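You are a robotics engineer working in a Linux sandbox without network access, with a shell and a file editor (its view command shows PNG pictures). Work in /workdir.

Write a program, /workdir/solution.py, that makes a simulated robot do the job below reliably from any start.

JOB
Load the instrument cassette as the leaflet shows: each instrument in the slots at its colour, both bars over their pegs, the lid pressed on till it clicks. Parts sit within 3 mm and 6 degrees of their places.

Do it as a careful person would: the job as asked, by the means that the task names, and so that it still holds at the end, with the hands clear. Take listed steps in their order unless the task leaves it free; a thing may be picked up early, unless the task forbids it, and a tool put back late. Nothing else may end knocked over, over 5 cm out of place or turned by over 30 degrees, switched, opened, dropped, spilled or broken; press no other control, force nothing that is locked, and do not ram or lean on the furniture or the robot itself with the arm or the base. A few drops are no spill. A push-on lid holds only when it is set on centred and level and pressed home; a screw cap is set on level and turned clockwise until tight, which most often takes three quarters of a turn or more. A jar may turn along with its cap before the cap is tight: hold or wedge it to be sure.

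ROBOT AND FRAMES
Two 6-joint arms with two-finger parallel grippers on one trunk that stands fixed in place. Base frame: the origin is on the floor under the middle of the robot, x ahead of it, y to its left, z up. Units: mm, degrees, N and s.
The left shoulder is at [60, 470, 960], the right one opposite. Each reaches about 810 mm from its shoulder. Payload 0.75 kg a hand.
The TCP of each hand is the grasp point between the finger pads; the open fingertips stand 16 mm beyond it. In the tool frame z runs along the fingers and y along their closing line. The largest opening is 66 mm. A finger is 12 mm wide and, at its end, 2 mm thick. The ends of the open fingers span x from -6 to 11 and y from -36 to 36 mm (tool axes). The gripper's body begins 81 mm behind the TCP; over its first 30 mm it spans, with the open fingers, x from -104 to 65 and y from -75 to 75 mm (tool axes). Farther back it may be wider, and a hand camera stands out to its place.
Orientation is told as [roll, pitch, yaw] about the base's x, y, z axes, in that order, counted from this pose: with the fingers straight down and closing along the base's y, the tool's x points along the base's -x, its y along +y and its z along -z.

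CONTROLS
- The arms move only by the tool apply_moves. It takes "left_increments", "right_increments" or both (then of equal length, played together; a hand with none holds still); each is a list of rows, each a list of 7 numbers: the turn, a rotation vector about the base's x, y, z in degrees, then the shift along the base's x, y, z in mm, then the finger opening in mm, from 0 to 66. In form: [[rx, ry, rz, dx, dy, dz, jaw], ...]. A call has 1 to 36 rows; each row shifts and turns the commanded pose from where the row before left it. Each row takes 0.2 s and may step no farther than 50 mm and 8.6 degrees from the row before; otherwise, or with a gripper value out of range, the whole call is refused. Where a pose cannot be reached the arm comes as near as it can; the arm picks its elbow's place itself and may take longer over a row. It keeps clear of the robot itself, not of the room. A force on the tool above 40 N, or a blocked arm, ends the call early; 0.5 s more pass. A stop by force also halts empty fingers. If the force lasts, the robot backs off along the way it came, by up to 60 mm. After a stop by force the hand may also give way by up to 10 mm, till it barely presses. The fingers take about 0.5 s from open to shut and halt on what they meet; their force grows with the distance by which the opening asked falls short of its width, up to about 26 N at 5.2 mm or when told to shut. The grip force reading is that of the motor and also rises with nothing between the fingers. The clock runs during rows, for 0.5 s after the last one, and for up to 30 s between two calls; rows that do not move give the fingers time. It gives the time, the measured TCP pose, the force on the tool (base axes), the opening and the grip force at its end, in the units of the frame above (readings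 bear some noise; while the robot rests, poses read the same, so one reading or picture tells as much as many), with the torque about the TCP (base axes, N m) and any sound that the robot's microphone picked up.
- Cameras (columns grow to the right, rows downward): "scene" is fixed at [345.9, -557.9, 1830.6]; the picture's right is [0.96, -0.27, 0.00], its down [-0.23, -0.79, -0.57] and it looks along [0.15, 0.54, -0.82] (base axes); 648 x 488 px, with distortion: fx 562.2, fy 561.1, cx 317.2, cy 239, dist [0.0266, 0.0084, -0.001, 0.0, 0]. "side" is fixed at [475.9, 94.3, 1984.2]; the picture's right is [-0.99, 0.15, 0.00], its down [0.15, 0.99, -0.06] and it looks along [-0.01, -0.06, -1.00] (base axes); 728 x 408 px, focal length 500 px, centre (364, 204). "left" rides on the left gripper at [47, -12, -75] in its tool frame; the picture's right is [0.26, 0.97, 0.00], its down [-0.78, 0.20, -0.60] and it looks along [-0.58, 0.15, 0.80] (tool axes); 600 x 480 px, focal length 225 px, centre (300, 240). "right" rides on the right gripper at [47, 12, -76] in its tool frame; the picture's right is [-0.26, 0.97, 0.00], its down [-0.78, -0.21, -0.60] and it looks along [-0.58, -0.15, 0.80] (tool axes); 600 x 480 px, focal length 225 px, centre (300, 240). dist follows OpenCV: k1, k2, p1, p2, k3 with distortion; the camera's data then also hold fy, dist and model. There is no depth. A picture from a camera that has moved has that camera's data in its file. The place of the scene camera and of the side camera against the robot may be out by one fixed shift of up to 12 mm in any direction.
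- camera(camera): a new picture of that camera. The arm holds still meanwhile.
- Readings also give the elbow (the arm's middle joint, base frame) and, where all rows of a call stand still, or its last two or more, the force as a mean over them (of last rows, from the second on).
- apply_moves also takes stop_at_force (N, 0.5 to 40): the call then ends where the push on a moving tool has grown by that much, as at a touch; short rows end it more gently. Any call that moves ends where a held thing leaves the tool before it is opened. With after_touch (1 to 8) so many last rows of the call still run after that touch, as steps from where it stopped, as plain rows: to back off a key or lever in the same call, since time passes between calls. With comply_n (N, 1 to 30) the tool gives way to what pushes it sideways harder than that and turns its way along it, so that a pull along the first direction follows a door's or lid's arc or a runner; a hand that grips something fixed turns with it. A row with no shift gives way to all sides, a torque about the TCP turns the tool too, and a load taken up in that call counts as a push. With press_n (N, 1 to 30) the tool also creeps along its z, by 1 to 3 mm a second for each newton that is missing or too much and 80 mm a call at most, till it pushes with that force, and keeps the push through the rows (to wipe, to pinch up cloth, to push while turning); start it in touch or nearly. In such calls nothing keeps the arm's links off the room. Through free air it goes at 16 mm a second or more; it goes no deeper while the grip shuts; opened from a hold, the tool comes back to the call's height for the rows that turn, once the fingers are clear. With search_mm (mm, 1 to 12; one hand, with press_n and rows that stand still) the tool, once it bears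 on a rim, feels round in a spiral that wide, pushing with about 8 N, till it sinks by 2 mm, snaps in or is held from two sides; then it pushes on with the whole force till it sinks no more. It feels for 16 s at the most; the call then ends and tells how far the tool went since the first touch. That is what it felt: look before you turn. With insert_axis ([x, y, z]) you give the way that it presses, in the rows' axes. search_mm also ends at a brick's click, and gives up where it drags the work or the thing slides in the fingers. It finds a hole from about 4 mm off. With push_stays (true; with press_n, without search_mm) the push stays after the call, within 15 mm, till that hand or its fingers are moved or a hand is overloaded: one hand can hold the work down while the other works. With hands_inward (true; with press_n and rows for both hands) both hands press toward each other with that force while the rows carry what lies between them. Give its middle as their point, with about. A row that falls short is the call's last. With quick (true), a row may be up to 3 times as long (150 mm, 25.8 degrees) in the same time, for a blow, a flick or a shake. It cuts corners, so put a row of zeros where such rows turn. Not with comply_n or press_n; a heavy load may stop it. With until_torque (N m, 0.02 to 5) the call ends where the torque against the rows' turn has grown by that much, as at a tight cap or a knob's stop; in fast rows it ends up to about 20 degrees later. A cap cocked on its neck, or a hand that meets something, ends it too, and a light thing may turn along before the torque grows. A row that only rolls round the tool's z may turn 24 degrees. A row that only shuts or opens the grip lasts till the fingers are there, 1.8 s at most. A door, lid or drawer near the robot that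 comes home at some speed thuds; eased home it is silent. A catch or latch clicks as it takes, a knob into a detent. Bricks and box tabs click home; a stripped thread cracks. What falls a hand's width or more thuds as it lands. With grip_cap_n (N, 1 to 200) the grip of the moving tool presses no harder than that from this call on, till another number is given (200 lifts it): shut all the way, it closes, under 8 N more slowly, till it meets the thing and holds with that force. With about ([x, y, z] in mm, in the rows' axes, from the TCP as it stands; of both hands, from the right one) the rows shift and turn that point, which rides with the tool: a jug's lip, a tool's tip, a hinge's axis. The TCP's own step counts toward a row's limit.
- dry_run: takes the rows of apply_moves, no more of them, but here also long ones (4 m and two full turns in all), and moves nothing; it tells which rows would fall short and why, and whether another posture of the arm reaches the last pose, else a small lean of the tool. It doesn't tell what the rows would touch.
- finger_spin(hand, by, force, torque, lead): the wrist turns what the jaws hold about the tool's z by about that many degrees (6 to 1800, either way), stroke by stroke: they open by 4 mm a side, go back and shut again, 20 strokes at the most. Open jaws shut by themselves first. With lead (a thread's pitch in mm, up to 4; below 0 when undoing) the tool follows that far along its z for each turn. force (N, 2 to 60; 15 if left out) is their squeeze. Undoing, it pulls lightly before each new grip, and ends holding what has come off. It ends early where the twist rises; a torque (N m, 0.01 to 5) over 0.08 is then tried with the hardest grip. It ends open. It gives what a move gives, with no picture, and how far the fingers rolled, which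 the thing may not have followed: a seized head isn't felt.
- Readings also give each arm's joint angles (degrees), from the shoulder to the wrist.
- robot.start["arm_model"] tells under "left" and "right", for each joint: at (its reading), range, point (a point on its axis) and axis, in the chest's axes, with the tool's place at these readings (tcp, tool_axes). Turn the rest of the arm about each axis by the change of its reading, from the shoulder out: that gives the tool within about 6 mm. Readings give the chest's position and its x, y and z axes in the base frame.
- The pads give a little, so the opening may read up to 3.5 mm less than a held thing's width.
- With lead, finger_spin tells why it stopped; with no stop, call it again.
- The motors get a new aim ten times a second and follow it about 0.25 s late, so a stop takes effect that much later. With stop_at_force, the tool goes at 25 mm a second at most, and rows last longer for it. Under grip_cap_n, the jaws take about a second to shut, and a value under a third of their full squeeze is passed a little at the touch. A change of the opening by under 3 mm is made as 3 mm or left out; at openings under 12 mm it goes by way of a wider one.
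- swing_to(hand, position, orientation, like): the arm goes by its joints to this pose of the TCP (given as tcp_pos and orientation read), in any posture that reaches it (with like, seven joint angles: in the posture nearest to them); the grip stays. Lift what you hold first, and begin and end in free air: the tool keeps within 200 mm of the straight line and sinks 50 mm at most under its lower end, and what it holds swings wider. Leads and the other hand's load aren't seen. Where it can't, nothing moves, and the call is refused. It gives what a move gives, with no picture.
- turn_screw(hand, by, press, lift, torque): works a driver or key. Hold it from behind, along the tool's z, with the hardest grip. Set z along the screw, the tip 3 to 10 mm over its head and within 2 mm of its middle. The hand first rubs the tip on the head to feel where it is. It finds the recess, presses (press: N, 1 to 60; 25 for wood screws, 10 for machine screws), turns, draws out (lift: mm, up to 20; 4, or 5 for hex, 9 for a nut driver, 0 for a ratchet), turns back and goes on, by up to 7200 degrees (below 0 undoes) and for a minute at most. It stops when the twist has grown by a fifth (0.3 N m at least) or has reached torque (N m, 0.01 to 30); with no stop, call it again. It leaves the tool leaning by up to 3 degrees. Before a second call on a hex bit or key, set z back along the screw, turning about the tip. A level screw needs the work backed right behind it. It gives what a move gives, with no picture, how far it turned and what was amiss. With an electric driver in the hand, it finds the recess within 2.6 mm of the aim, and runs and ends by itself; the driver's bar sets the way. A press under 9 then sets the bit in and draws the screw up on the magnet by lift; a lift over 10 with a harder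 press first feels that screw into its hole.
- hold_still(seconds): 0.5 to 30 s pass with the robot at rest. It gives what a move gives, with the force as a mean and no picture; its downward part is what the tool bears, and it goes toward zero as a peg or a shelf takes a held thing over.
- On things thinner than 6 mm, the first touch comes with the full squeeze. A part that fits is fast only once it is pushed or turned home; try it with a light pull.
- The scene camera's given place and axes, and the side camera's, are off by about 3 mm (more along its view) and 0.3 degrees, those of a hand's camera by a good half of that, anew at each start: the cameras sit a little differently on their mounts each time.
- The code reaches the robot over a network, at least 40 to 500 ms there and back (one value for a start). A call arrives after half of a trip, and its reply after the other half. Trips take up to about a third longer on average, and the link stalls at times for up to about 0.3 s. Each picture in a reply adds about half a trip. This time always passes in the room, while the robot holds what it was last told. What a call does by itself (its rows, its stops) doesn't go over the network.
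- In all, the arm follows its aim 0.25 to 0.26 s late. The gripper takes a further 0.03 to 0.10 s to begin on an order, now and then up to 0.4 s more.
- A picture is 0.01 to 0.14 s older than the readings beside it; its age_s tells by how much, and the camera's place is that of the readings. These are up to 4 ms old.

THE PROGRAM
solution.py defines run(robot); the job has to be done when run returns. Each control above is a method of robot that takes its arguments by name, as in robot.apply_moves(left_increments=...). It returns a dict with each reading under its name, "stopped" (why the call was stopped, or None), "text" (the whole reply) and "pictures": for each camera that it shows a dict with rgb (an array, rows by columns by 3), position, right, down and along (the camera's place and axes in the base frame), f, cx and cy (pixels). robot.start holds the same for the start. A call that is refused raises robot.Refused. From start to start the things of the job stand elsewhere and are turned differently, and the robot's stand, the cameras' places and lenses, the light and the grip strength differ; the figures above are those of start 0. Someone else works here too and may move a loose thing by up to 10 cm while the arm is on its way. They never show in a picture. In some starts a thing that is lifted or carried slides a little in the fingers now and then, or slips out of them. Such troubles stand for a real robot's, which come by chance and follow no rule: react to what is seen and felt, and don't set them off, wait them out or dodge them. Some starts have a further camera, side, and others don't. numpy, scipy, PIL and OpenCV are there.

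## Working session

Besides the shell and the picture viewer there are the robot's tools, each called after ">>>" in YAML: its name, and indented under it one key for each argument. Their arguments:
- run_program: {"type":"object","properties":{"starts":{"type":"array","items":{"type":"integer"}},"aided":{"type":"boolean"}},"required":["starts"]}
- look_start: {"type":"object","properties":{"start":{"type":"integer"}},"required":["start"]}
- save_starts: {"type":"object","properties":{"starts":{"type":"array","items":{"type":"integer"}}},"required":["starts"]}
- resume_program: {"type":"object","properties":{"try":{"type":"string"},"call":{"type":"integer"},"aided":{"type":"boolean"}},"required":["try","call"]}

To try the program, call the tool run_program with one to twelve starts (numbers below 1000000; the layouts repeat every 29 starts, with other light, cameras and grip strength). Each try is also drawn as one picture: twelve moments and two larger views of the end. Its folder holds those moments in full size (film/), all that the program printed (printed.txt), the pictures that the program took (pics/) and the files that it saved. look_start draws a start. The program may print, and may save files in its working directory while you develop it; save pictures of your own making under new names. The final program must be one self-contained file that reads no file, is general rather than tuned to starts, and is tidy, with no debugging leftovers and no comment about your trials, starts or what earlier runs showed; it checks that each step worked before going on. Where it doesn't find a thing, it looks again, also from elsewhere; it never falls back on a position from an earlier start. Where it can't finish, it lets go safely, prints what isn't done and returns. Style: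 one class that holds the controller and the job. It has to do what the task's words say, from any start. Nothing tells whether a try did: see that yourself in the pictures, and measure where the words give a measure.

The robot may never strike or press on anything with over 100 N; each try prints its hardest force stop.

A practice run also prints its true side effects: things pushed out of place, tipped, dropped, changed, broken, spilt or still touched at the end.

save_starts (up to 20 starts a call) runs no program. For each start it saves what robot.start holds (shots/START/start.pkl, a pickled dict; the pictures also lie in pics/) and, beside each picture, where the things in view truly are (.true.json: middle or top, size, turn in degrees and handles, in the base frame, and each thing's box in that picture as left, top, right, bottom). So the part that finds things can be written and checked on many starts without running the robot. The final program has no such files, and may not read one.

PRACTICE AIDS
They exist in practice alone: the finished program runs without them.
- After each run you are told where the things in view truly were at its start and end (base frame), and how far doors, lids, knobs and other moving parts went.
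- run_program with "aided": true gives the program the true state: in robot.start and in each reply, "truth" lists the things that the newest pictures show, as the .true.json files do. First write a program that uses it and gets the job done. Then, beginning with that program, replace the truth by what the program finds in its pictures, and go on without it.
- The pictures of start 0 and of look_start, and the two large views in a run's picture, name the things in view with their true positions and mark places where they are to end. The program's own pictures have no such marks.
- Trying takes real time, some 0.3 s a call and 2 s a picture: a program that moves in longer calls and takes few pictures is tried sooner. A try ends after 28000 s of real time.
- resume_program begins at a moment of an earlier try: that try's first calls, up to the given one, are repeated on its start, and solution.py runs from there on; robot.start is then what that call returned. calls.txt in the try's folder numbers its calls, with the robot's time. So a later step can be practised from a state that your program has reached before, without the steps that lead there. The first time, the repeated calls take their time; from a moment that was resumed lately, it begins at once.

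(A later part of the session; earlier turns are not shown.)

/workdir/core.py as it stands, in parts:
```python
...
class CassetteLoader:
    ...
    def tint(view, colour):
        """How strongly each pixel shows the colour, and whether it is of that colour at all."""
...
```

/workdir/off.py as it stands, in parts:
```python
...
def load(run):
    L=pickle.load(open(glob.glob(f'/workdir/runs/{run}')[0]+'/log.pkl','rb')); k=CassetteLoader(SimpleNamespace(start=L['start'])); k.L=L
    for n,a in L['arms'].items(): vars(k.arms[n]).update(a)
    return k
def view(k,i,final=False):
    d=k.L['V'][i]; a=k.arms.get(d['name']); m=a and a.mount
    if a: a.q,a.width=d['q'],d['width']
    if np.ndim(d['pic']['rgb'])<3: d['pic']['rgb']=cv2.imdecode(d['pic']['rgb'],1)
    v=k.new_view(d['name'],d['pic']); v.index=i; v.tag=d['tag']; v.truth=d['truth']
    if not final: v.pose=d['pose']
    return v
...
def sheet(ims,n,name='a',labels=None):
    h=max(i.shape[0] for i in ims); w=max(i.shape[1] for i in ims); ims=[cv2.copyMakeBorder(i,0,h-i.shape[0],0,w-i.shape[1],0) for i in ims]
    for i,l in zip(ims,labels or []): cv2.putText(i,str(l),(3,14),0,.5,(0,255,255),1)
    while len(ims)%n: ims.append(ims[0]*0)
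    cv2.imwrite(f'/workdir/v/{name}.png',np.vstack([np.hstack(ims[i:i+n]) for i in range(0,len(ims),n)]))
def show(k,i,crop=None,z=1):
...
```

>>> run_program:
  starts: [222,226,217,221,204,207,208,209,218,206,220,213]

```text
start 222: the program ran to its end; ended at 781 s after 390 calls; force stops 0; side effects: none; picture: runs/031_start222/film.png
truly, at the start (base frame, mm): blue mirror middle [440.0, 215.0, 925.0], turned -94.0 degrees; red explorer middle [432.0, 309.0, 925.0], turned -94.0 degrees; green scaler middle [420.0, 155.0, 925.0], turned -94.0 degrees; yellow excavator middle [430.0, 278.0, 925.0], turned -94.0 degrees; purple plugger middle [423.0, 186.0, 925.0], turned -94.0 degrees; orange burnisher middle [427.0, 247.0, 925.0], turned -94.0 degrees; retaining bar middle [570.0, 210.0, 921.0], turned -94.0 degrees; retaining bar middle [555.0, 10.0, 921.0], turned -94.0 degrees; cassette lid middle [414.0, -194.0, 922.0], turned -94.0 degrees; instrument cassette middle [411.0, 28.0, 927.0], turned -94.0 degrees; instrument board middle [450.0, 13.0, 914.0], turned -94.0 degrees; folded scrub top middle [665.0, -482.0, 929.0], turned -93.0 degrees; folded scrub top middle [671.0, -478.0, 909.0], turned -96.0 degrees
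truly, at the end (base frame, mm): blue mirror middle [430.0, 89.0, 926.0], turned -94.0 degrees; red explorer middle [412.0, 65.0, 926.0], turned -94.0 degrees; green scaler middle [411.0, 40.0, 926.0], turned -94.0 degrees; yellow excavator middle [411.0, 15.0, 926.0], turned -94.0 degrees; purple plugger middle [408.0, -10.0, 926.0], turned -95.0 degrees; orange burnisher middle [406.0, -34.0, 926.0], turned -94.0 degrees; retaining bar middle [444.0, 25.0, 936.0], turned -94.0 degrees; retaining bar middle [376.0, 30.0, 936.0], turned -94.0 degrees; cassette lid middle [410.0, 27.0, 953.0], turned -94.0 degrees; folded scrub top middle [665.0, -482.0, 929.0], turned -93.0 degrees; folded scrub top middle [671.0, -478.0, 909.0], turned -96.0 degrees; rumpled scrub top middle [703.0, 477.0, 944.0], its own corners (two of the hem, then the upper outer ends) [[704.0, 383.0, 903.0], [684.0, 490.0, 902.0], [825.0, 388.0, 912.0], [638.0, 413.0, 901.0]], the middle of its top edge [743.0, 585.0, 905.0], 12% lying open
ok sec 0.1 -0.5 c237 p12
ok lid 0.4 -0.1 c344 p7
The cassette is loaded and closed.

start 226: the program ran to its end; ended at 868 s after 430 calls; force stops 0; side effects: none; picture: runs/031_start226/film.png
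truly, at the start (base frame, mm): blue mirror middle [560.0, 302.0, 925.0], turned -89.0 degrees; red explorer middle [544.0, 395.0, 925.0], turned -89.0 degrees; green scaler middle [546.0, 240.0, 925.0], turned -89.0 degrees; yellow excavator middle [545.0, 364.0, 925.0], turned -89.0 degrees; purple plugger middle [546.0, 271.0, 925.0], turned -89.0 degrees; orange burnisher middle [545.0, 333.0, 925.0], turned -89.0 degrees; retaining bar middle [690.0, 308.0, 921.0], turned -89.0 degrees; retaining bar middle [692.0, 108.0, 921.0], turned -89.0 degrees; cassette lid middle [525.0, -142.0, 920.0], turned 177.0 degrees; instrument cassette middle [547.0, 114.0, 927.0], turned -89.0 degrees; instrument board middle [587.0, 102.0, 914.0], turned -89.0 degrees
truly, at the end (base frame, mm): blue mirror middle [561.0, 176.0, 926.0], turned -90.0 degrees; red explorer middle [546.0, 151.0, 926.0], turned -89.0 degrees; green scaler middle [547.0, 126.0, 926.0], turned -89.0 degrees; yellow excavator middle [547.0, 101.0, 926.0], turned -89.0 degrees; purple plugger middle [548.0, 75.0, 926.0], turned -89.0 degrees; orange burnisher middle [548.0, 51.0, 926.0], turned -90.0 degrees; retaining bar middle [581.0, 113.0, 936.0], turned -89.0 degrees; retaining bar middle [513.0, 113.0, 936.0], turned -89.0 degrees; cassette lid middle [547.0, 113.0, 953.0], turned -89.0 degrees; instrument cassette middle [547.0, 113.0, 927.0], turned -89.0 degrees
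ok fir 0.5 -0.5 c216 p6
ok sec 0.3 -0.4 c259 p10
ok lid 0.3 -0.1 c345 p10
The cassette is loaded and closed.

start 217: the program ran to its end; ended at 818 s after 388 calls; force stops 0; side effects: none; picture: runs/031_start217/film.png
truly, at the start (base frame, mm): blue mirror middle [452.0, 301.0, 925.0], turned -80.0 degrees; red explorer middle [422.0, 391.0, 925.0], turned -80.0 degrees; green scaler middle [448.0, 238.0, 925.0], turned -80.0 degrees; yellow excavator middle [427.0, 360.0, 925.0], turned -80.0 degrees; purple plugger middle [443.0, 268.0, 925.0], turned -80.0 degrees; orange burnisher middle [432.0, 330.0, 925.0], turned -80.0 degrees; retaining bar middle [580.0, 327.0, 921.0], turned -80.0 degrees; retaining bar middle [613.0, 130.0, 921.0], turned -80.0 degrees; cassette lid middle [471.0, -137.0, 920.0], turned 2.0 degrees; instrument cassette middle [469.0, 113.0, 927.0], turned -80.0 degrees; instrument board middle [510.0, 108.0, 914.0], turned -80.0 degrees; rumpled scrub top middle [645.0, 619.0, 944.0], its own corners (two of the hem, then the upper outer ends) [[668.0, 528.0, 903.0], [624.0, 626.0, 902.0], [785.0, 561.0, 912.0], [597.0, 541.0, 901.0]], the middle of its top edge [658.0, 733.0, 905.0], 12% lying open
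truly, at the end (base frame, mm): blue mirror middle [472.0, 177.0, 926.0], turned -80.0 degrees; red explorer middle [462.0, 151.0, 926.0], turned -80.0 degrees; green scaler middle [466.0, 126.0, 926.0], turned -80.0 degrees; yellow excavator middle [470.0, 100.0, 926.0], turned -81.0 degrees; purple plugger middle [475.0, 76.0, 926.0], turned -81.0 degrees; orange burnisher middle [479.0, 51.0, 926.0], turned -80.0 degrees; retaining bar middle [502.0, 119.0, 936.0], turned -80.0 degrees; retaining bar middle [435.0, 107.0, 936.0], turned -81.0 degrees; cassette lid middle [469.0, 113.0, 953.0], turned 100.0 degrees; instrument cassette middle [469.0, 113.0, 927.0], turned -80.0 degrees; rumpled scrub top middle [645.0, 619.0, 944.0], its own corners (two of the hem, then the upper outer ends) [[668.0, 528.0, 903.0], [624.0, 626.0, 902.0], [785.0, 561.0, 912.0], [597.0, 541.0, 901.0]], the middle of its top edge [658.0, 733.0, 905.0], 12% lying open; instrument board middle [510.0, 108.0, 914.0], turned -80.0 degrees
ok fir 0.6 -0.3 c207 p7
ok lid 0.5 0.4 c305 p10
The cassette is loaded and closed.

start 221: the program ran to its end; ended at 747 s after 403 calls; force stops 0; side effects: none; picture: runs/031_start221/film.png
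truly, at the start (base frame, mm): blue mirror middle [446.0, 294.0, 925.0], turned -80.0 degrees; red explorer middle [415.0, 383.0, 925.0], turned -80.0 degrees; green scaler middle [442.0, 231.0, 925.0], turned -80.0 degrees; yellow excavator middle [421.0, 353.0, 925.0], turned -80.0 degrees; purple plugger middle [436.0, 261.0, 925.0], turned -80.0 degrees; orange burnisher middle [426.0, 322.0, 925.0], turned -80.0 degrees; retaining bar middle [573.0, 321.0, 921.0], turned -80.0 degrees; retaining bar middle [607.0, 124.0, 921.0], turned -80.0 degrees; cassette lid middle [479.0, -153.0, 920.0], turned 98.0 degrees; instrument cassette middle [463.0, 106.0, 927.0], turned -80.0 degrees; instrument board middle [505.0, 101.0, 914.0], turned -80.0 degrees
truly, at the end (base frame, mm): blue mirror middle [467.0, 170.0, 926.0], turned -80.0 degrees; red explorer middle [456.0, 142.0, 926.0], turned -80.0 degrees; green scaler middle [460.0, 118.0, 926.0], turned -80.0 degrees; yellow excavator middle [465.0, 94.0, 926.0], turned -80.0 degrees; purple plugger middle [468.0, 69.0, 926.0], turned -80.0 degrees; orange burnisher middle [473.0, 44.0, 926.0], turned -80.0 degrees; retaining bar middle [496.0, 112.0, 936.0], turned -80.0 degrees; retaining bar middle [430.0, 100.0, 936.0], turned -80.0 degrees; cassette lid middle [463.0, 106.0, 953.0], turned 100.0 degrees; rumpled scrub top middle [637.0, 613.0, 944.0], its own corners (two of the hem, then the upper outer ends) [[661.0, 521.0, 903.0], [617.0, 620.0, 902.0], [778.0, 555.0, 912.0], [590.0, 534.0, 901.0]], the middle of its top edge [650.0, 727.0, 905.0], 12% lying open; instrument cassette middle [463.0, 106.0, 927.0], turned -80.0 degrees; instrument board middle [505.0, 101.0, 914.0], turned -80.0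 degrees
ok lid 0.7 -0.1 c313 p10
The cassette is loaded and closed.

start 204: the program ran to its end; ended at 715 s after 399 calls; force stops 0; side effects: none; picture: runs/031_start204/film.png
truly, at the start (base frame, mm): blue mirror middle [445.0, 290.0, 925.0], turned -82.0 degrees; red explorer middle [417.0, 380.0, 925.0], turned -82.0 degrees; green scaler middle [439.0, 227.0, 925.0], turned -82.0 degrees; yellow excavator middle [421.0, 350.0, 925.0], turned -82.0 degrees; purple plugger middle [434.0, 258.0, 925.0], turned -82.0 degrees; orange burnisher middle [426.0, 319.0, 925.0], turned -82.0 degrees; retaining bar middle [573.0, 313.0, 921.0], turned -82.0 degrees; retaining bar middle [601.0, 115.0, 921.0], turned -82.0 degrees; cassette lid middle [508.0, -114.0, 922.0], turned -82.0 degrees; instrument cassette middle [457.0, 101.0, 927.0], turned -82.0 degrees; instrument board middle [498.0, 95.0, 914.0], turned -82.0 degrees; rumpled scrub top middle [645.0, 603.0, 944.0], its own corners (two of the hem, then the upper outer ends) [[666.0, 511.0, 903.0], [624.0, 611.0, 902.0], [784.0, 542.0, 912.0], [595.0, 526.0, 901.0]], the middle of its top edge [661.0, 717.0, 905.0], 12% lying open
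truly, at the end (base frame, mm): blue mirror middle [462.0, 166.0, 926.0], turned -82.0 degrees; red explorer middle [450.0, 139.0, 926.0], turned -82.0 degrees; green scaler middle [455.0, 115.0, 926.0], turned -82.0 degrees; yellow excavator middle [459.0, 90.0, 926.0], turned -82.0 degrees; purple plugger middle [462.0, 65.0, 926.0], turned -82.0 degrees; orange burnisher middle [466.0, 40.0, 926.0], turned -82.0 degrees; retaining bar middle [490.0, 107.0, 936.0], turned -82.0 degrees; retaining bar middle [423.0, 97.0, 936.0], turned -81.0 degrees; cassette lid middle [457.0, 102.0, 953.0], turned -81.0 degrees; rumpled scrub top middle [645.0, 603.0, 944.0], its own corners (two of the hem, then the upper outer ends) [[666.0, 511.0, 903.0], [624.0, 611.0, 902.0], [784.0, 542.0, 912.0], [595.0, 526.0, 901.0]], the middle of its top edge [661.0, 717.0, 905.0], 12% lying open; instrument cassette middle [457.0, 102.0, 927.0], turned -82.0 degrees; instrument board middle [498.0, 96.0, 914.0], turned -82.0 degrees
   !! 178 stopped in row 6 (left hand): the held thing left the tool; the commanded pose is now the measured one | ['stopped in row 6 (left hand): the held thing left the tool; the commanded pose is now the measured one']
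yellow instrument: the left arm was stopped: stopped in row 6 (left hand): the held thing left the tool; the commanded pose is now the measured one
   !! 195 stopped in row 6 (left hand): the held thing left the tool; the commanded pose is now the measured one | ['stopped in row 6 (left hand): the held thing left the tool; the commanded pose is now the measured one']
yellow instrument: the left arm was stopped: stopped in row 6 (left hand): the held thing left the tool; the commanded pose is now the measured one
ok yel 1.0 -0.8 c168 p11
ok fir 0.4 -0.9 c230 p6
ok lid 0.3 0.1 c321 p10
The cassette is loaded and closed.

start 207: the program ran to its end; ended at 603 s after 339 calls; force stops 0; side effects: none; picture: runs/031_start207/film.png
truly, at the start (base frame, mm): blue mirror middle [445.0, 305.0, 925.0], turned -78.0 degrees; red explorer middle [412.0, 393.0, 925.0], turned -78.0 degrees; green scaler middle [444.0, 241.0, 925.0], turned -78.0 degrees; yellow excavator middle [418.0, 362.0, 925.0], turned -78.0 degrees; purple plugger middle [437.0, 271.0, 925.0], turned -78.0 degrees; orange burnisher middle [424.0, 332.0, 925.0], turned -78.0 degrees; retaining bar middle [572.0, 336.0, 921.0], turned -78.0 degrees; retaining bar middle [613.0, 140.0, 921.0], turned -78.0 degrees; cassette lid middle [535.0, -95.0, 922.0], turned -78.0 degrees; instrument cassette middle [470.0, 117.0, 927.0], turned -78.0 degrees; instrument board middle [512.0, 114.0, 914.0], turned -78.0 degrees
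truly, at the end (base frame, mm): blue mirror middle [472.0, 182.0, 926.0], turned -78.0 degrees; green scaler middle [468.0, 129.0, 926.0], turned -78.0 degrees; yellow excavator middle [473.0, 105.0, 926.0], turned -78.0 degrees; purple plugger middle [478.0, 81.0, 926.0], turned -78.0 degrees; orange burnisher middle [483.0, 56.0, 926.0], turned -78.0 degrees; retaining bar middle [504.0, 125.0, 936.0], turned -78.0 degrees; retaining bar middle [437.0, 110.0, 936.0], turned -78.0 degrees; cassette lid middle [470.0, 117.0, 953.0], turned -78.0 degrees; rumpled scrub top middle [624.0, 630.0, 944.0], its own corners (two of the hem, then the upper outer ends) [[652.0, 540.0, 903.0], [604.0, 636.0, 902.0], [767.0, 578.0, 912.0], [580.0, 550.0, 901.0]], the middle of its top edge [633.0, 745.0, 905.0], 12% lying open; instrument cassette middle [470.0, 117.0, 927.0], turned -78.0 degrees; instrument board middle [512.0, 114.0, 914.0], turned -78.0 degrees
ok lid 0.2 -0.0 c261 p10
The cassette is loaded and closed.

start 208: the program ran to its end; ended at 566 s after 306 calls; force stops 0; side effects: none; picture: runs/031_start208/film.png
truly, at the start (base frame, mm): blue mirror middle [432.0, 302.0, 925.0], turned -78.0 degrees; red explorer middle [398.0, 390.0, 925.0], turned -78.0 degrees; green scaler middle [431.0, 239.0, 925.0], turned -78.0 degrees; yellow excavator middle [405.0, 360.0, 925.0], turned -78.0 degrees; purple plugger middle [425.0, 269.0, 925.0], turned -78.0 degrees; orange burnisher middle [411.0, 329.0, 925.0], turned -78.0 degrees; retaining bar middle [559.0, 334.0, 921.0], turned -78.0 degrees; retaining bar middle [602.0, 139.0, 921.0], turned -78.0 degrees; cassette lid middle [526.0, -97.0, 922.0], turned -78.0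 degrees; instrument cassette middle [459.0, 115.0, 927.0], turned -78.0 degrees; instrument board middle [500.0, 112.0, 914.0], turned -78.0 degrees
truly, at the end (base frame, mm): blue mirror middle [460.0, 180.0, 926.0], turned -78.0 degrees; red explorer middle [450.0, 152.0, 926.0], turned -78.0 degrees; green scaler middle [455.0, 128.0, 926.0], turned -78.0 degrees; yellow excavator middle [460.0, 103.0, 926.0], turned -78.0 degrees; purple plugger middle [466.0, 79.0, 926.0], turned -78.0 degrees; orange burnisher middle [471.0, 54.0, 926.0], turned -78.0 degrees; retaining bar middle [491.0, 123.0, 936.0], turned -77.0 degrees; retaining bar middle [425.0, 107.0, 936.0], turned -78.0 degrees; cassette lid middle [458.0, 115.0, 953.0], turned -78.0 degrees; rumpled scrub top middle [609.0, 629.0, 944.0], its own corners (two of the hem, then the upper outer ends) [[637.0, 539.0, 903.0], [588.0, 635.0, 902.0], [752.0, 578.0, 912.0], [566.0, 549.0, 901.0]], the middle of its top edge [617.0, 744.0, 905.0], 12% lying open; instrument cassette middle [458.0, 115.0, 927.0], turned -78.0 degrees; instrument board middle [500.0, 112.0, 914.0], turned -78.0 degrees
ok lid 0.1 0.3 c236 p10
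The cassette is loaded and closed.

start 209: the program ran to its end; ended at 726 s after 357 calls; force stops 0; side effects: none; picture: runs/031_start209/film.png
truly, at the start (base frame, mm): blue mirror middle [430.0, 292.0, 925.0], turned -80.0 degrees; red explorer middle [400.0, 381.0, 925.0], turned -80.0 degrees; green scaler middle [426.0, 228.0, 925.0], turned -80.0 degrees; yellow excavator middle [405.0, 351.0, 925.0], turned -80.0 degrees; purple plugger middle [421.0, 259.0, 925.0], turned -80.0 degrees; orange burnisher middle [410.0, 320.0, 925.0], turned -80.0 degrees; retaining bar middle [557.0, 318.0, 921.0], turned -80.0 degrees; retaining bar middle [591.0, 121.0, 921.0], turned -80.0 degrees; cassette lid middle [504.0, -111.0, 922.0], turned -80.0 degrees; instrument cassette middle [447.0, 103.0, 927.0], turned -80.0 degrees; instrument board middle [489.0, 98.0, 914.0], turned -80.0 degrees; rumpled scrub top middle [621.0, 610.0, 944.0], its own corners (two of the hem, then the upper outer ends) [[645.0, 519.0, 903.0], [601.0, 617.0, 902.0], [762.0, 553.0, 912.0], [574.0, 532.0, 901.0]], the middle of its top edge [635.0, 724.0, 905.0], 12% lying open
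truly, at the end (base frame, mm): blue mirror middle [451.0, 169.0, 926.0], turned -81.0 degrees; red explorer middle [442.0, 141.0, 926.0], turned -80.0 degrees; green scaler middle [445.0, 117.0, 926.0], turned -80.0 degrees; yellow excavator middle [447.0, 92.0, 926.0], turned -80.0 degrees; purple plugger middle [452.0, 67.0, 926.0], turned -81.0 degrees; orange burnisher middle [458.0, 43.0, 926.0], turned -81.0 degrees; retaining bar middle [480.0, 110.0, 936.0], turned -81.0 degrees; retaining bar middle [413.0, 99.0, 936.0], turned -80.0 degrees; cassette lid middle [446.0, 104.0, 953.0], turned -80.0 degrees; rumpled scrub top middle [621.0, 610.0, 944.0], its own corners (two of the hem, then the upper outer ends) [[645.0, 519.0, 903.0], [601.0, 617.0, 902.0], [762.0, 553.0, 912.0], [574.0, 532.0, 901.0]], the middle of its top edge [635.0, 724.0, 905.0], 12% lying open; instrument cassette middle [446.0, 104.0, 927.0], turned -81.0 degrees; instrument board middle [489.0, 99.0, 914.0], turned -80.0 degrees
ok lid 0.0 -0.1 c282 p10
The cassette is loaded and closed.

start 218: the program ran to its end; ended at 631 s after 329 calls; force stops 0; side effects: none; picture: runs/031_start218/film.png
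truly, at the start (base frame, mm): blue mirror middle [411.0, 300.0, 925.0], turned -86.0 degrees; red explorer middle [390.0, 392.0, 925.0], turned -86.0 degrees; green scaler middle [400.0, 237.0, 925.0], turned -86.0 degrees; yellow excavator middle [392.0, 361.0, 925.0], turned -86.0 degrees; purple plugger middle [398.0, 268.0, 925.0], turned -86.0 degrees; orange burnisher middle [394.0, 330.0, 925.0], turned -86.0 degrees; retaining bar middle [541.0, 313.0, 921.0], turned -86.0 degrees; retaining bar middle [554.0, 113.0, 921.0], turned -86.0 degrees; cassette lid middle [443.0, -108.0, 922.0], turned -86.0 degrees; instrument cassette middle [408.0, 111.0, 927.0], turned -86.0 degrees; instrument board middle [449.0, 101.0, 914.0], turned -86.0 degrees; rumpled scrub top middle [635.0, 596.0, 944.0], its own corners (two of the hem, then the upper outer ends) [[649.0, 503.0, 903.0], [615.0, 606.0, 902.0], [769.0, 524.0, 912.0], [580.0, 523.0, 901.0]], the middle of its top edge [660.0, 709.0, 905.0], 12% lying open
truly, at the end (base frame, mm): blue mirror middle [418.0, 174.0, 926.0], turned -86.0 degrees; red explorer middle [406.0, 148.0, 926.0], turned -86.0 degrees; green scaler middle [407.0, 123.0, 926.0], turned -86.0 degrees; yellow excavator middle [409.0, 98.0, 926.0], turned -86.0 degrees; purple plugger middle [412.0, 74.0, 926.0], turned -86.0 degrees; orange burnisher middle [411.0, 49.0, 926.0], turned -86.0 degrees; retaining bar middle [442.0, 113.0, 936.0], turned -86.0 degrees; retaining bar middle [374.0, 109.0, 936.0], turned -86.0 degrees; cassette lid middle [408.0, 110.0, 953.0], turned -86.0 degrees; rumpled scrub top middle [635.0, 596.0, 944.0], its own corners (two of the hem, then the upper outer ends) [[649.0, 503.0, 903.0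], [615.0, 606.0, 902.0], [769.0, 524.0, 912.0], [580.0, 523.0, 901.0]], the middle of its top edge [660.0, 709.0, 905.0], 12% lying open; instrument cassette middle [408.0, 110.0, 927.0], turned -86.0 degrees; instrument board middle [449.0, 101.0, 914.0], turned -86.0 degrees; folded scrub top middle [731.0, -360.0, 929.0], turned -85.0 degrees; folded scrub top middle [736.0, -355.0, 909.0], turned -88.0 degrees
   !! 214 stopped in row 7 (left hand): the held thing left the tool; the commanded pose is now the measured one | ['stopped in row 7 (left hand): the held thing left the tool; the commanded pose is now the measured one']
first bar: the left arm was stopped: stopped in row 7 (left hand): the held thing left the tool; the commanded pose is now the measured one
ok fir 0.2 -0.7 c202 p8
ok lid 0.3 0.3 c283 p7
The cassette is loaded and closed.

start 206: the program ran to its end; ended at 766 s after 384 calls; force stops 0; side effects: none; picture: runs/031_start206/film.png
truly, at the start (base frame, mm): blue mirror middle [510.0, 249.0, 925.0], turned -96.0 degrees; red explorer middle [505.0, 343.0, 925.0], turned -96.0 degrees; green scaler middle [489.0, 189.0, 925.0], turned -96.0 degrees; yellow excavator middle [502.0, 312.0, 925.0], turned -96.0 degrees; purple plugger middle [492.0, 220.0, 925.0], turned -96.0 degrees; orange burnisher middle [499.0, 282.0, 925.0], turned -96.0 degrees; retaining bar middle [640.0, 241.0, 921.0], turned -96.0 degrees; retaining bar middle [620.0, 42.0, 921.0], turned -96.0 degrees; cassette lid middle [475.0, -159.0, 922.0], turned -96.0 degrees; instrument cassette middle [477.0, 63.0, 927.0], turned -96.0 degrees; instrument board middle [515.0, 47.0, 914.0], turned -96.0 degrees
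truly, at the end (base frame, mm): blue mirror middle [496.0, 124.0, 926.0], turned -96.0 degrees; red explorer middle [480.0, 101.0, 926.0], turned -96.0 degrees; green scaler middle [478.0, 76.0, 926.0], turned -96.0 degrees; yellow excavator middle [476.0, 51.0, 926.0], turned -96.0 degrees; purple plugger middle [473.0, 26.0, 926.0], turned -96.0 degrees; orange burnisher middle [469.0, 2.0, 926.0], turned -96.0 degrees; retaining bar middle [640.0, 241.0, 921.0], turned -96.0 degrees; retaining bar middle [620.0, 42.0, 921.0], turned -96.0 degrees; cassette lid middle [475.0, -159.0, 922.0], turned -96.0 degrees; folded scrub top middle [718.0, -454.0, 929.0], turned -94.0 degrees; folded scrub top middle [724.0, -450.0, 909.0], turned -97.0 degrees; instrument cassette middle [477.0, 63.0, 927.0], turned -96.0 degrees
ok yel 0.5 -1.7 c178 p17
yellow instrument: there is no way to grip it
yellow instrument: there is no way to grip it
yellow instrument: there is no way to grip it
ok yel 1.0 -2.7 c265 p9
ok yel 0.8 -0.8 c311 p11
some parts couldn't be put in their places
Not in place: yellow instrument, first bar, second bar, lid

start 220: the program ran to its end; ended at 631 s after 305 calls; force stops 0; side effects: none; picture: runs/031_start220/film.png
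truly, at the start (base frame, mm): blue mirror middle [524.0, 248.0, 925.0], turned -96.0 degrees; red explorer middle [519.0, 342.0, 925.0], turned -96.0 degrees; green scaler middle [503.0, 188.0, 925.0], turned -96.0 degrees; yellow excavator middle [516.0, 311.0, 925.0], turned -96.0 degrees; purple plugger middle [506.0, 218.0, 925.0], turned -96.0 degrees; orange burnisher middle [513.0, 280.0, 925.0], turned -96.0 degrees; retaining bar middle [654.0, 238.0, 921.0], turned -96.0 degrees; retaining bar middle [633.0, 39.0, 921.0], turned -96.0 degrees; cassette lid middle [487.0, -160.0, 922.0], turned -96.0 degrees; instrument cassette middle [490.0, 62.0, 927.0], turned -96.0 degrees; instrument board middle [528.0, 45.0, 914.0], turned -96.0 degrees
truly, at the end (base frame, mm): blue mirror middle [511.0, 123.0, 926.0], turned -96.0 degrees; red explorer middle [493.0, 99.0, 926.0], turned -96.0 degrees; green scaler middle [491.0, 74.0, 926.0], turned -96.0 degrees; yellow excavator middle [490.0, 49.0, 926.0], turned -96.0 degrees; purple plugger middle [485.0, 25.0, 926.0], turned -96.0 degrees; orange burnisher middle [483.0, 0.0, 926.0], turned -96.0 degrees; retaining bar middle [524.0, 58.0, 936.0], turned -96.0 degrees; retaining bar middle [456.0, 65.0, 936.0], turned -96.0 degrees; cassette lid middle [490.0, 62.0, 953.0], turned -96.0 degrees; folded scrub top middle [728.0, -457.0, 929.0], turned -95.0 degrees; folded scrub top middle [734.0, -453.0, 909.0], turned -97.0 degrees; instrument cassette middle [490.0, 62.0, 927.0], turned -96.0 degrees
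The cassette is loaded and closed.

start 213: the program ran to its end; ended at 634 s after 334 calls; force stops 0; side effects: none; picture: runs/031_start213/film.png
truly, at the start (base frame, mm): blue mirror middle [497.0, 228.0, 925.0], turned -93.0 degrees; red explorer middle [488.0, 321.0, 925.0], turned -93.0 degrees; green scaler middle [479.0, 167.0, 925.0], turned -93.0 degrees; yellow excavator middle [486.0, 290.0, 925.0], turned -93.0 degrees; purple plugger middle [481.0, 198.0, 925.0], turned -93.0 degrees; orange burnisher middle [485.0, 259.0, 925.0], turned -93.0 degrees; retaining bar middle [628.0, 224.0, 921.0], turned -93.0 degrees; retaining bar middle [616.0, 24.0, 921.0], turned -93.0 degrees; cassette lid middle [478.0, -182.0, 922.0], turned -93.0 degrees; instrument cassette middle [471.0, 40.0, 927.0], turned -93.0 degrees; instrument board middle [511.0, 26.0, 914.0], turned -93.0 degrees
truly, at the end (base frame, mm): blue mirror middle [490.0, 102.0, 926.0], turned -93.0 degrees; red explorer middle [474.0, 77.0, 926.0], turned -93.0 degrees; green scaler middle [472.0, 53.0, 926.0], turned -93.0 degrees; yellow excavator middle [470.0, 27.0, 926.0], turned -93.0 degrees; purple plugger middle [470.0, 3.0, 926.0], turned -93.0 degrees; orange burnisher middle [467.0, -22.0, 926.0], turned -93.0 degrees; retaining bar middle [506.0, 38.0, 936.0], turned -93.0 degrees; retaining bar middle [439.0, 42.0, 936.0], turned -93.0 degrees; cassette lid middle [472.0, 40.0, 953.0], turned -94.0 degrees; folded scrub top middle [733.0, -467.0, 929.0], turned -92.0 degrees; folded scrub top middle [738.0, -463.0, 909.0], turned -95.0 degrees
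ok sec 0.5 -1.1 c238 p7
The cassette is loaded and closed.
```

```bash
cd /workdir && grep -n "yellow\|floor\|MOVED" runs/031_start206/log.txt | sed -n '/^.*17[0-9] /,$p' | cut -c1-200 | tail -100; cat u6.py
```

```text
133:178     floor v38 l (40, 88, 160, 43, 43) [ 0.22  0.04  0.36 -0.05 -0.03 -0.03] mount [-0.16  0.06 -0.89]
136:178 PLAN yellow instrument left z [ 0.5   0.   -0.87] y [-0. -1. -0.] off 0.0 jaw 23.0 goal [  0.  -12.5  12.5   0.    0.    0. ] 0.1
137:180     floor v39 l None None mount [-0.16  0.06 -0.89]
138:180    spot v39 yellow instrument [  0.5 250.7  12.   -0.   -0.    0. ] ((297, 282, 300, 0.29, 1), array([-0.17,  0.09]))
139:182     floor v40 l None None mount [-0.16  0.06 -0.89]
140:182    spot v40 yellow instrument [ -0.3 250.5  12.4  -0.    0.   -0.1] ((300, 275, 300, 0.11, 1), array([-0.63, -0.64]))
147:192     floor v41 l (32, 51, 93, 24, 24) [ 0.1   0.02 -0.11 -0.01  0.01 -0.  ] mount [-0.13  0.05 -1.12]
149:195     floor v42 l (27, 48, 102, 26, 26) [-0.16 -0.23  0.2  -0.01 -0.06 -0.01] mount [-0.13 -0.14 -1.28]
155:211     floor v43 l (38, 91, 165, 45, 45) [ 0.03  0.18  0.09 -0.04 -0.01  0.01] mount [-0.05  0.04 -1.07]
156:211    spot v43 yellow instrument False None
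157:213     floor v44 l (38, 99, 185, 46, 46) [ 0.49 -0.17 -0.06 -0.04 -0.02 -0.  ] mount [-0.28  0.06 -0.96]
158:213    spot v44 yellow instrument [  0.4 -13.3   7.4   0.   -0.    0.2] ((260, 212, 300, -0.24, 0), array([ 0.03, -0.1 ]))
159:213 PLAN yellow instrument left z [ 0.5   0.   -0.87] y [-0. -1. -0.] off 0.0 jaw 16.0 goal [  0.  -12.5  12.5   0.    0.    0. ] 2.4
160:215     floor v45 l (34, 76, 132, 27, 27) [-0.   -0.02  0.03 -0.08  0.02 -0.02] mount [-0.19  0.03 -1.14]
161:215    spot v45 yellow instrument [ -1.1 -12.3  11.9  -0.    0.    0. ] ((279, 255, 300, -0.14, 1), array([-0.56, -0.29]))
162:217     floor v46 l (33, 66, 128, 28, 28) [-0.2  -0.16 -0.24 -0.01  0.01 -0.03] mount [-0.09  0.04 -1.33]
163:217    spot v46 yellow instrument [ -0.9 -12.3  12.7  -0.    0.    0. ] ((282, 230, 300, -0.34, 1), array([-0.55, -1.3 ]))
170:226     floor v47 l (33, 50, 91, 24, 24) [ 0.21  0.36  0.2  -0.05 -0.01  0.05] mount [ 0.    0.18 -1.2 ]
172:229     floor v48 l (28, 51, 102, 26, 26) [-0.16  0.11  0.06 -0.06  0.01 -0.02] mount [-0.16  0.03 -1.05]
178:236     floor v49 l (39, 91, 159, 45, 45) [ 0.12  0.27  0.11  0.   -0.03  0.01] mount [ 0.04  0.28 -0.99]
179:236    spot v49 yellow instrument False ((207, 75, 300, 0.01, 0), array([ 0.06, -1.56]))
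180:238     floor v50 l (34, 86, 159, 45, 45) [ 0.01  0.29  0.16 -0.03 -0.02  0.02] mount [ 0.07  0.36 -1.2 ]
181:238    spot v50 yellow instrument [  0.6 -12.8   6.9   0.   -0.    0.3] ((270, 197, 300, -0.16, 0), array([0.02, 0.08]))
182:238 PLAN yellow instrument left z [ 0.5   0.   -0.87] y [-0. -1. -0.] off 0.0 jaw 16.0 goal [  0.  -12.5  12.5   0.    0.    0. ] 2.5
183:240     floor v51 l (37, 76, 134, 29, 29) [-0.06  0.34 -0.06 -0.06  0.03 -0.01] mount [ 0.17  0.4  -1.38]
184:240    spot v51 yellow instrument [ -0.9 -12.6  11.7  -0.   -0.    0.2] ((296, 265, 300, -0.04, 1), array([-0.48,  0.09]))
185:242     floor v52 l (35, 67, 130, 28, 28) [-0.07  0.18 -0.03  0.02 -0.    0.01] mount [-0.03  0.24 -1.  ]
186:242    spot v52 yellow instrument [ -0.2 -12.5  13.4  -0.    0.    0.2] ((286, 236, 300, -0.27, 1), array([-0.57, -0.79]))
193:250     floor v53 l (32, 49, 97, 24, 24) [-0.19  0.78  0.06 -0.05  0.04 -0.05] mount [ 0.22  0.49 -1.25]
195:253     floor v54 l (31, 52, 102, 26, 26) [-0.14  0.47 -0.01 -0.04 -0.03 -0.06] mount [-0.08  0.39 -0.7 ]
201:261     floor v55 l (36, 87, 167, 45, 45) [-0.1   0.72  0.05 -0.   -0.01 -0.02] mount [ 0.54  0.67 -0.99]
202:261    spot v55 yellow instrument [ -0.3 -12.1  10.8  -0.   -0.    0.1] ((257, 229, 300, 0.04, 1), array([-0.05,  0.29]))
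204:263     floor v56 l (40, 89, 164, 46, 46) [-0.12  0.25 -0.13  0.01  0.01 -0.  ] mount [ 0.54  0.61 -1.15]
210:263    spot v56 yellow instrument False ((168, 132, 300, -0.63, 0), array([-0.18, -0.92]))
211:265     floor v57 l (40, 124, 182, 45, 45) [ 0.03  0.96  0.21 -0.02 -0.05 -0.02] mount [ 1.44  0.17 -0.24]
212:265    spot v57 yellow instrument [ -0.6 -10.1  -5.8  -0.    0.    0.2] ((274, 205, 300, -2.67, 1), array([-0.36,  0.25]))
213:265 NO PLAN yellow instrument 44.1
215:271     floor v58 l (38, 112, 188, 42, 42) [-0.03  0.93  0.25 -0.01 -0.   -0.01] mount [ 1.05  0.82 -1.44]
216:271    spot v58 yellow instrument [  0.4 -65.    6.9  -0.    0.    0.2] ((245, 204, 300, -0.13, 0), array([-0.02,  0.05]))
217:271 NO PLAN yellow instrument 47.1
219:277     floor v59 l (37, 87, 151, 38, 38) [-0.2  -0.27  0.25 -0.12 -0.   -0.02] mount [ 0.93  0.05 -0.48]
220:277    spot v59 yellow instrument [  0.3 -11.9   7.7  -0.   -0.    0. ] ((292, 245, 300, 0.2, 1), array([-0.23,  3.04]))
221:277 PLAN yellow instrument left z [ 0.5   0.   -0.87] y [-0. -1. -0.] off 0.0 jaw 16.0 goal [  0.  -12.5  12.5   0.    0.    0. ] 2.6
222:279     floor v60 l (36, 74, 133, 30, 30) [-0.12  0.48 -0.23 -0.03  0.04 -0.02] mount [ 0.95  0.38 -0.71]
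223:279    spot v60 yellow instrument [ -0.9 -12.1  11.5  -0.    0.    0.1] ((263, 248, 300, -0.08, 1), array([-0.26, -0.19]))
224:281     floor v61 l (33, 67, 128, 28, 28) [-0.04  0.11 -0.26  0.01 -0.03 -0.05] mount [ 0.83  0.37 -0.46]
225:281    spot v61 yellow instrument [ -0.2 -12.1  13.3  -0.    0.   -0. ] ((277, 221, 300, -0.34, 1), array([-0.58, -1.11]))
232:290     floor v62 l (34, 49, 92, 25, 25) [-0.11  0.8   0.15  0.   -0.   -0.04] mount [0.53 0.26 0.09]
234:293     floor v63 l (28, 52, 102, 25, 25) [ 0.17  0.33 -0.03 -0.   -0.06 -0.05] mount [0.74 0.42 0.02]
240:299     floor v64 l (35, 89, 166, 44, 44) [-0.14  0.4   0.07 -0.03  0.01 -0.03] mount [ 0.94  0.62 -0.48]
241:299    spot v64 yellow instrument False None
242:301     floor v65 l (39, 122, 178, 42, 42) [-0.13  0.43 -0.08 -0.02 -0.04 -0.04] mount [1.28 0.22 0.1 ]
243:301    spot v65 yellow instrument [ 1.3 -9.8 -7.3 -0.   0.  -0.4] ((281, 214, 300, -2.59, 1), array([-0.58, -0.29]))
244:301 NO PLAN yellow instrument 43.0
246:307     floor v66 l (39, 119, 189, 46, 46) [ 0.18  0.96  0.3  -0.04 -0.01  0.01] mount [ 0.62  0.65 -0.77]
247:307    spot v66 yellow instrument [  0.8 -13.1   9.8   0.   -0.   -0. ] ((247, 227, 300, -0.29, 0), array([-0.07,  1.09]))
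249:309     floor v67 l (43, 90, 156, 47, 47) [-0.1  -0.01  0.26 -0.02 -0.03 -0.01] mount [ 1.07  0.63 -0.37]
255:309    spot v67 yellow instrument False ((198, 79, 300, 0.27, 0), array([ 0.07, -0.48]))
256:311     floor v68 l (41, 97, 178, 46, 46) [-0.11  0.42  0.21  0.01  0.01 -0.02] mount [ 0.96  0.69 -0.43]
257:311    spot v68 yellow instrument [-1.3 -9.4  7.1 -0.  -0.   0.8] ((216, 102, 300, -0.18, 0), array([-0.18, -0.95]))
258:311 PLAN yellow instrument left z [ 0.37  0.1  -0.92] y [-0.   -0.99 -0.1 ] off -12.0 jaw 16.9 goal [  0.  -12.5  12.5   0.    0.    0. ] 6.2
259:313     floor v69 l (36, 74, 142, 35, 35) [-0.23  0.69 -0.38 -0.1  -0.01 -0.02] mount [ 1.62  0.86 -2.28]
260:313    spot v69 yellow instrument [  0.2 -12.7  11.5   0.    0.   -0. ] ((269, 261, 300, 0.01, 1), array([ 0.09, -0.09]))
261:315     floor v70 l (24, 56, 128, 32, 32) [-0.07  0.23 -0.46 -0.05  0.02 -0.06] mount [ 1.49  0.56 -2.16]
262:315    spot v70 yellow instrument [  0.1 -12.8  11.7   0.    0.   -0.1] ((283, 250, 300, -0.17, 1), array([ 0.13, -0.86]))
269:328     floor v71 l (27, 49, 100, 32, 32) [-0.1  -0.08 -0.33 -0.04 -0.01 -0.04] mount [ 1.24  0.45 -1.85]
271:331     floor v72 l (20, 43, 101, 32, 32) [ 0.06  0.07 -0.04 -0.03 -0.04 -0.01] mount [ 1.24  0.53 -1.58]
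277:344     floor v73 l (36, 85, 164, 45, 45) [ 0.03 -0.1   0.24 -0.    0.    0.01] mount [ 1.32  0.65 -1.34]
278:344    spot v73 yellow instrument False ((155, 126, 300, -0.74, 0), array([-0.33, -0.99]))
279:346     floor v74 l (39, 118, 171, 43, 43) [ 0.26 -0.24  0.02 -0.03 -0.08  0.01] mount [ 1.32  0.78 -1.8 ]
280:346    spot v74 yellow instrument [  0.6 -13.3   7.9   0.   -0.    0.5] ((288, 250, 300, 0.19, 1), array([0.19, 2.46]))
281:346 PLAN yellow instrument left z [ 0.5   0.   -0.87] y [-0. -1. -0.] off 0.0 jaw 16.0 goal [  0.  -12.5  12.5   0.    0.    0. ] 2.5
282:348     floor v75 l (36, 76, 127, 27, 27) [-0.07  0.44 -0.01 -0.04  0.06  0.03] mount [ 1.27  0.68 -1.15]
283:348    spot v75 yellow instrument [ -0.2 -12.7  11.6  -0.   -0.    0.4] ((293, 262, 300, 0.03, 1), array([-0.39,  0.4 ]))
284:350     floor v76 l (37, 68, 122, 29, 29) [-0.05 -0.15  0.05  0.01 -0.05 -0.05] mount [ 1.27  0.74 -1.4 ]
285:350    spot v76 yellow instrument [  0.  -12.7  12.7  -0.    0.    0.4] ((285, 233, 300, -0.18, 1), array([-0.33, -1.16]))
292:360     floor v77 l (33, 47, 93, 25, 25) [ 0.27 -0.71 -0.17 -0.04  0.   -0.01] mount [ 1.74  0.97 -2.77]
294:363     floor v78 l (29, 54, 103, 26, 26) [-0.01 -0.25 -0.01  0.04 -0.02 -0.02] mount [ 1.55  0.94 -2.6 ]
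300:372     floor v79 l (36, 90, 166, 45, 45) [ 0.27 -0.67  0.3  -0.09  0.    0.01] mount [ 1.2   0.95 -2.56]
301:372    spot v79 yellow instrument [  0.8 -12.7  11.7  -0.   -0.    0. ] ((261, 234, 300, 0.0, 1), array([0.06, 0.  ]))
303:374     floor v80 l (39, 90, 161, 40, 40) [ 0.01 -0.03 -0.2   0.04  0.04  0.03] mount [ 1.38  0.95 -2.57]
309:374    spot v80 yellow instrument False None
310:376     floor v81 l (41, 106, 173, 46, 46) [ 0.15 -0.05  0.1  -0.02 -0.   -0.02] mount [ 1.44  0.91 -2.67]
311:376    spot v81 yellow instrument [  0.1 -11.9  16.8   0.   -0.    0.1] ((270, 258, 300, 0.1, 1), array([0.02, 1.58]))
from off import *
k=load(sys.argv[1]); I=list(map(int,sys.argv[2:]))
sheet([show(k,i) for i in I],3,labels=I)
```

```bash
cd /workdir && cat off.py && python3 u6.py runs/031_start206 43 44 49 56 57 58; ls -la v/a.png
```

```text
from core import *
import pickle,glob,sys
np.set_printoptions(linewidth=200,precision=2,suppress=True)
def load(run):
    L=pickle.load(open(glob.glob(f'/workdir/runs/{run}')[0]+'/log.pkl','rb')); k=CassetteLoader(SimpleNamespace(start=L['start'])); k.L=L
    for n,a in L['arms'].items(): vars(k.arms[n]).update(a)
    return k
def view(k,i,final=False):
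    d=k.L['V'][i]; a=k.arms.get(d['name']); m=a and a.mount
    if a: a.q,a.width=d['q'],d['width']
    if np.ndim(d['pic']['rgb'])<3: d['pic']['rgb']=cv2.imdecode(d['pic']['rgb'],1)
    v=k.new_view(d['name'],d['pic']); v.index=i; v.tag=d['tag']; v.truth=d['truth']
    if not final: v.pose=d['pose']
    return v
def img(v,gain=True):
    im=v.rgb[:,:,::-1]; im=im*(235/np.percentile(im,99) if gain else 1); return np.ascontiguousarray(im.clip(0,255).astype(np.uint8))
def pts(im,uv,col=(0,0,255),r=1,k=1,o=(0,0)):
    for p in np.reshape(uv,(-1,2)):
        if np.abs(p).max()<5000: cv2.circle(im,tuple(np.round(((p-o+.5)*k-.5)*16).astype(int)),int(r*16),col,-1,cv2.LINE_AA,4)
def sheet(ims,n,name='a',labels=None):
    h=max(i.shape[0] for i in ims); w=max(i.shape[1] for i in ims); ims=[cv2.copyMakeBorder(i,0,h-i.shape[0],0,w-i.shape[1],0) for i in ims]
    for i,l in zip(ims,labels or []): cv2.putText(i,str(l),(3,14),0,.5,(0,255,255),1)
    while len(ims)%n: ims.append(ims[0]*0)
    cv2.imwrite(f'/workdir/v/{name}.png',np.vstack([np.hstack(ims[i:i+n]) for i in range(0,len(ims),n)]))
def show(k,i,crop=None,z=1):
    v=view(k,i); im=img(v); d=k.L['V'][i]; P={p.name:p for p in k.parts}
    o=np.array(crop[:2]) if crop else np.zeros(2)
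    if crop: im=im[crop[1]:crop[3],crop[0]:crop[2]]
    im=cv2.resize(im,None,fx=z,fy=z,interpolation=cv2.INTER_CUBIC)
    for n,T in d.get('fits',[]):
        if T is not None: cv2.polylines(im,[cv2.convexHull((((project(v,carry(T,P[n].hull))-o+.5)*z-.5)*16).astype(np.int32))],True,(0,0,255),1,cv2.LINE_AA,4)
    pts(im,project(v,carry(d['cassette'],[(x,y,27.5) for x in(34,-34) for y in(79,-79)])),(0,255,0),1.5,z,o)
    return im
-rw-r--r-- 1 agent agent 729825 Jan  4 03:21 v/a.pngTraceback (most recent call last):
  File "/workdir/u6.py", line 2, in <module>
    k=load(sys.argv[1]); I=list(map(int,sys.argv[2:]))
  File "/workdir/off.py", line 5, in load
    L=pickle.load(open(glob.glob(f'/workdir/runs/{run}')[0]+'/log.pkl','rb')); k=CassetteLoader(SimpleNamespace(start=L['start'])); k.L=L
                       ~~~~~~~~~~~~~~~~~~~~~~~~~~~~~~~~~^^^
IndexError: list index out of range
```

```bash
cd /workdir && cat > u15.py <<'E'
from off import *
k=load(sys.argv[1]); col=sys.argv[2]; I=list(map(int,sys.argv[3:]))
ims=[]
for i in I:
    v=view(k,i); s,m=k.tint(v,col); c=(150,0,450,260)
    ims.append(show(k,i,c,2))
for i in I:
    v=view(k,i); s,m=k.tint(v,col)
    t=np.dstack([m*255,s*500,s*500]).clip(0,255).astype(np.uint8)[c[1]:c[3],c[0]:c[2]]
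    ims.append(cv2.resize(t,None,fx=2,fy=2,interpolation=cv2.INTER_NEAREST))
sheet(ims,len(I),labels=I)
E
python3 u15.py 031_start206 yellow 43 57 45
```

```text
(no output)
```

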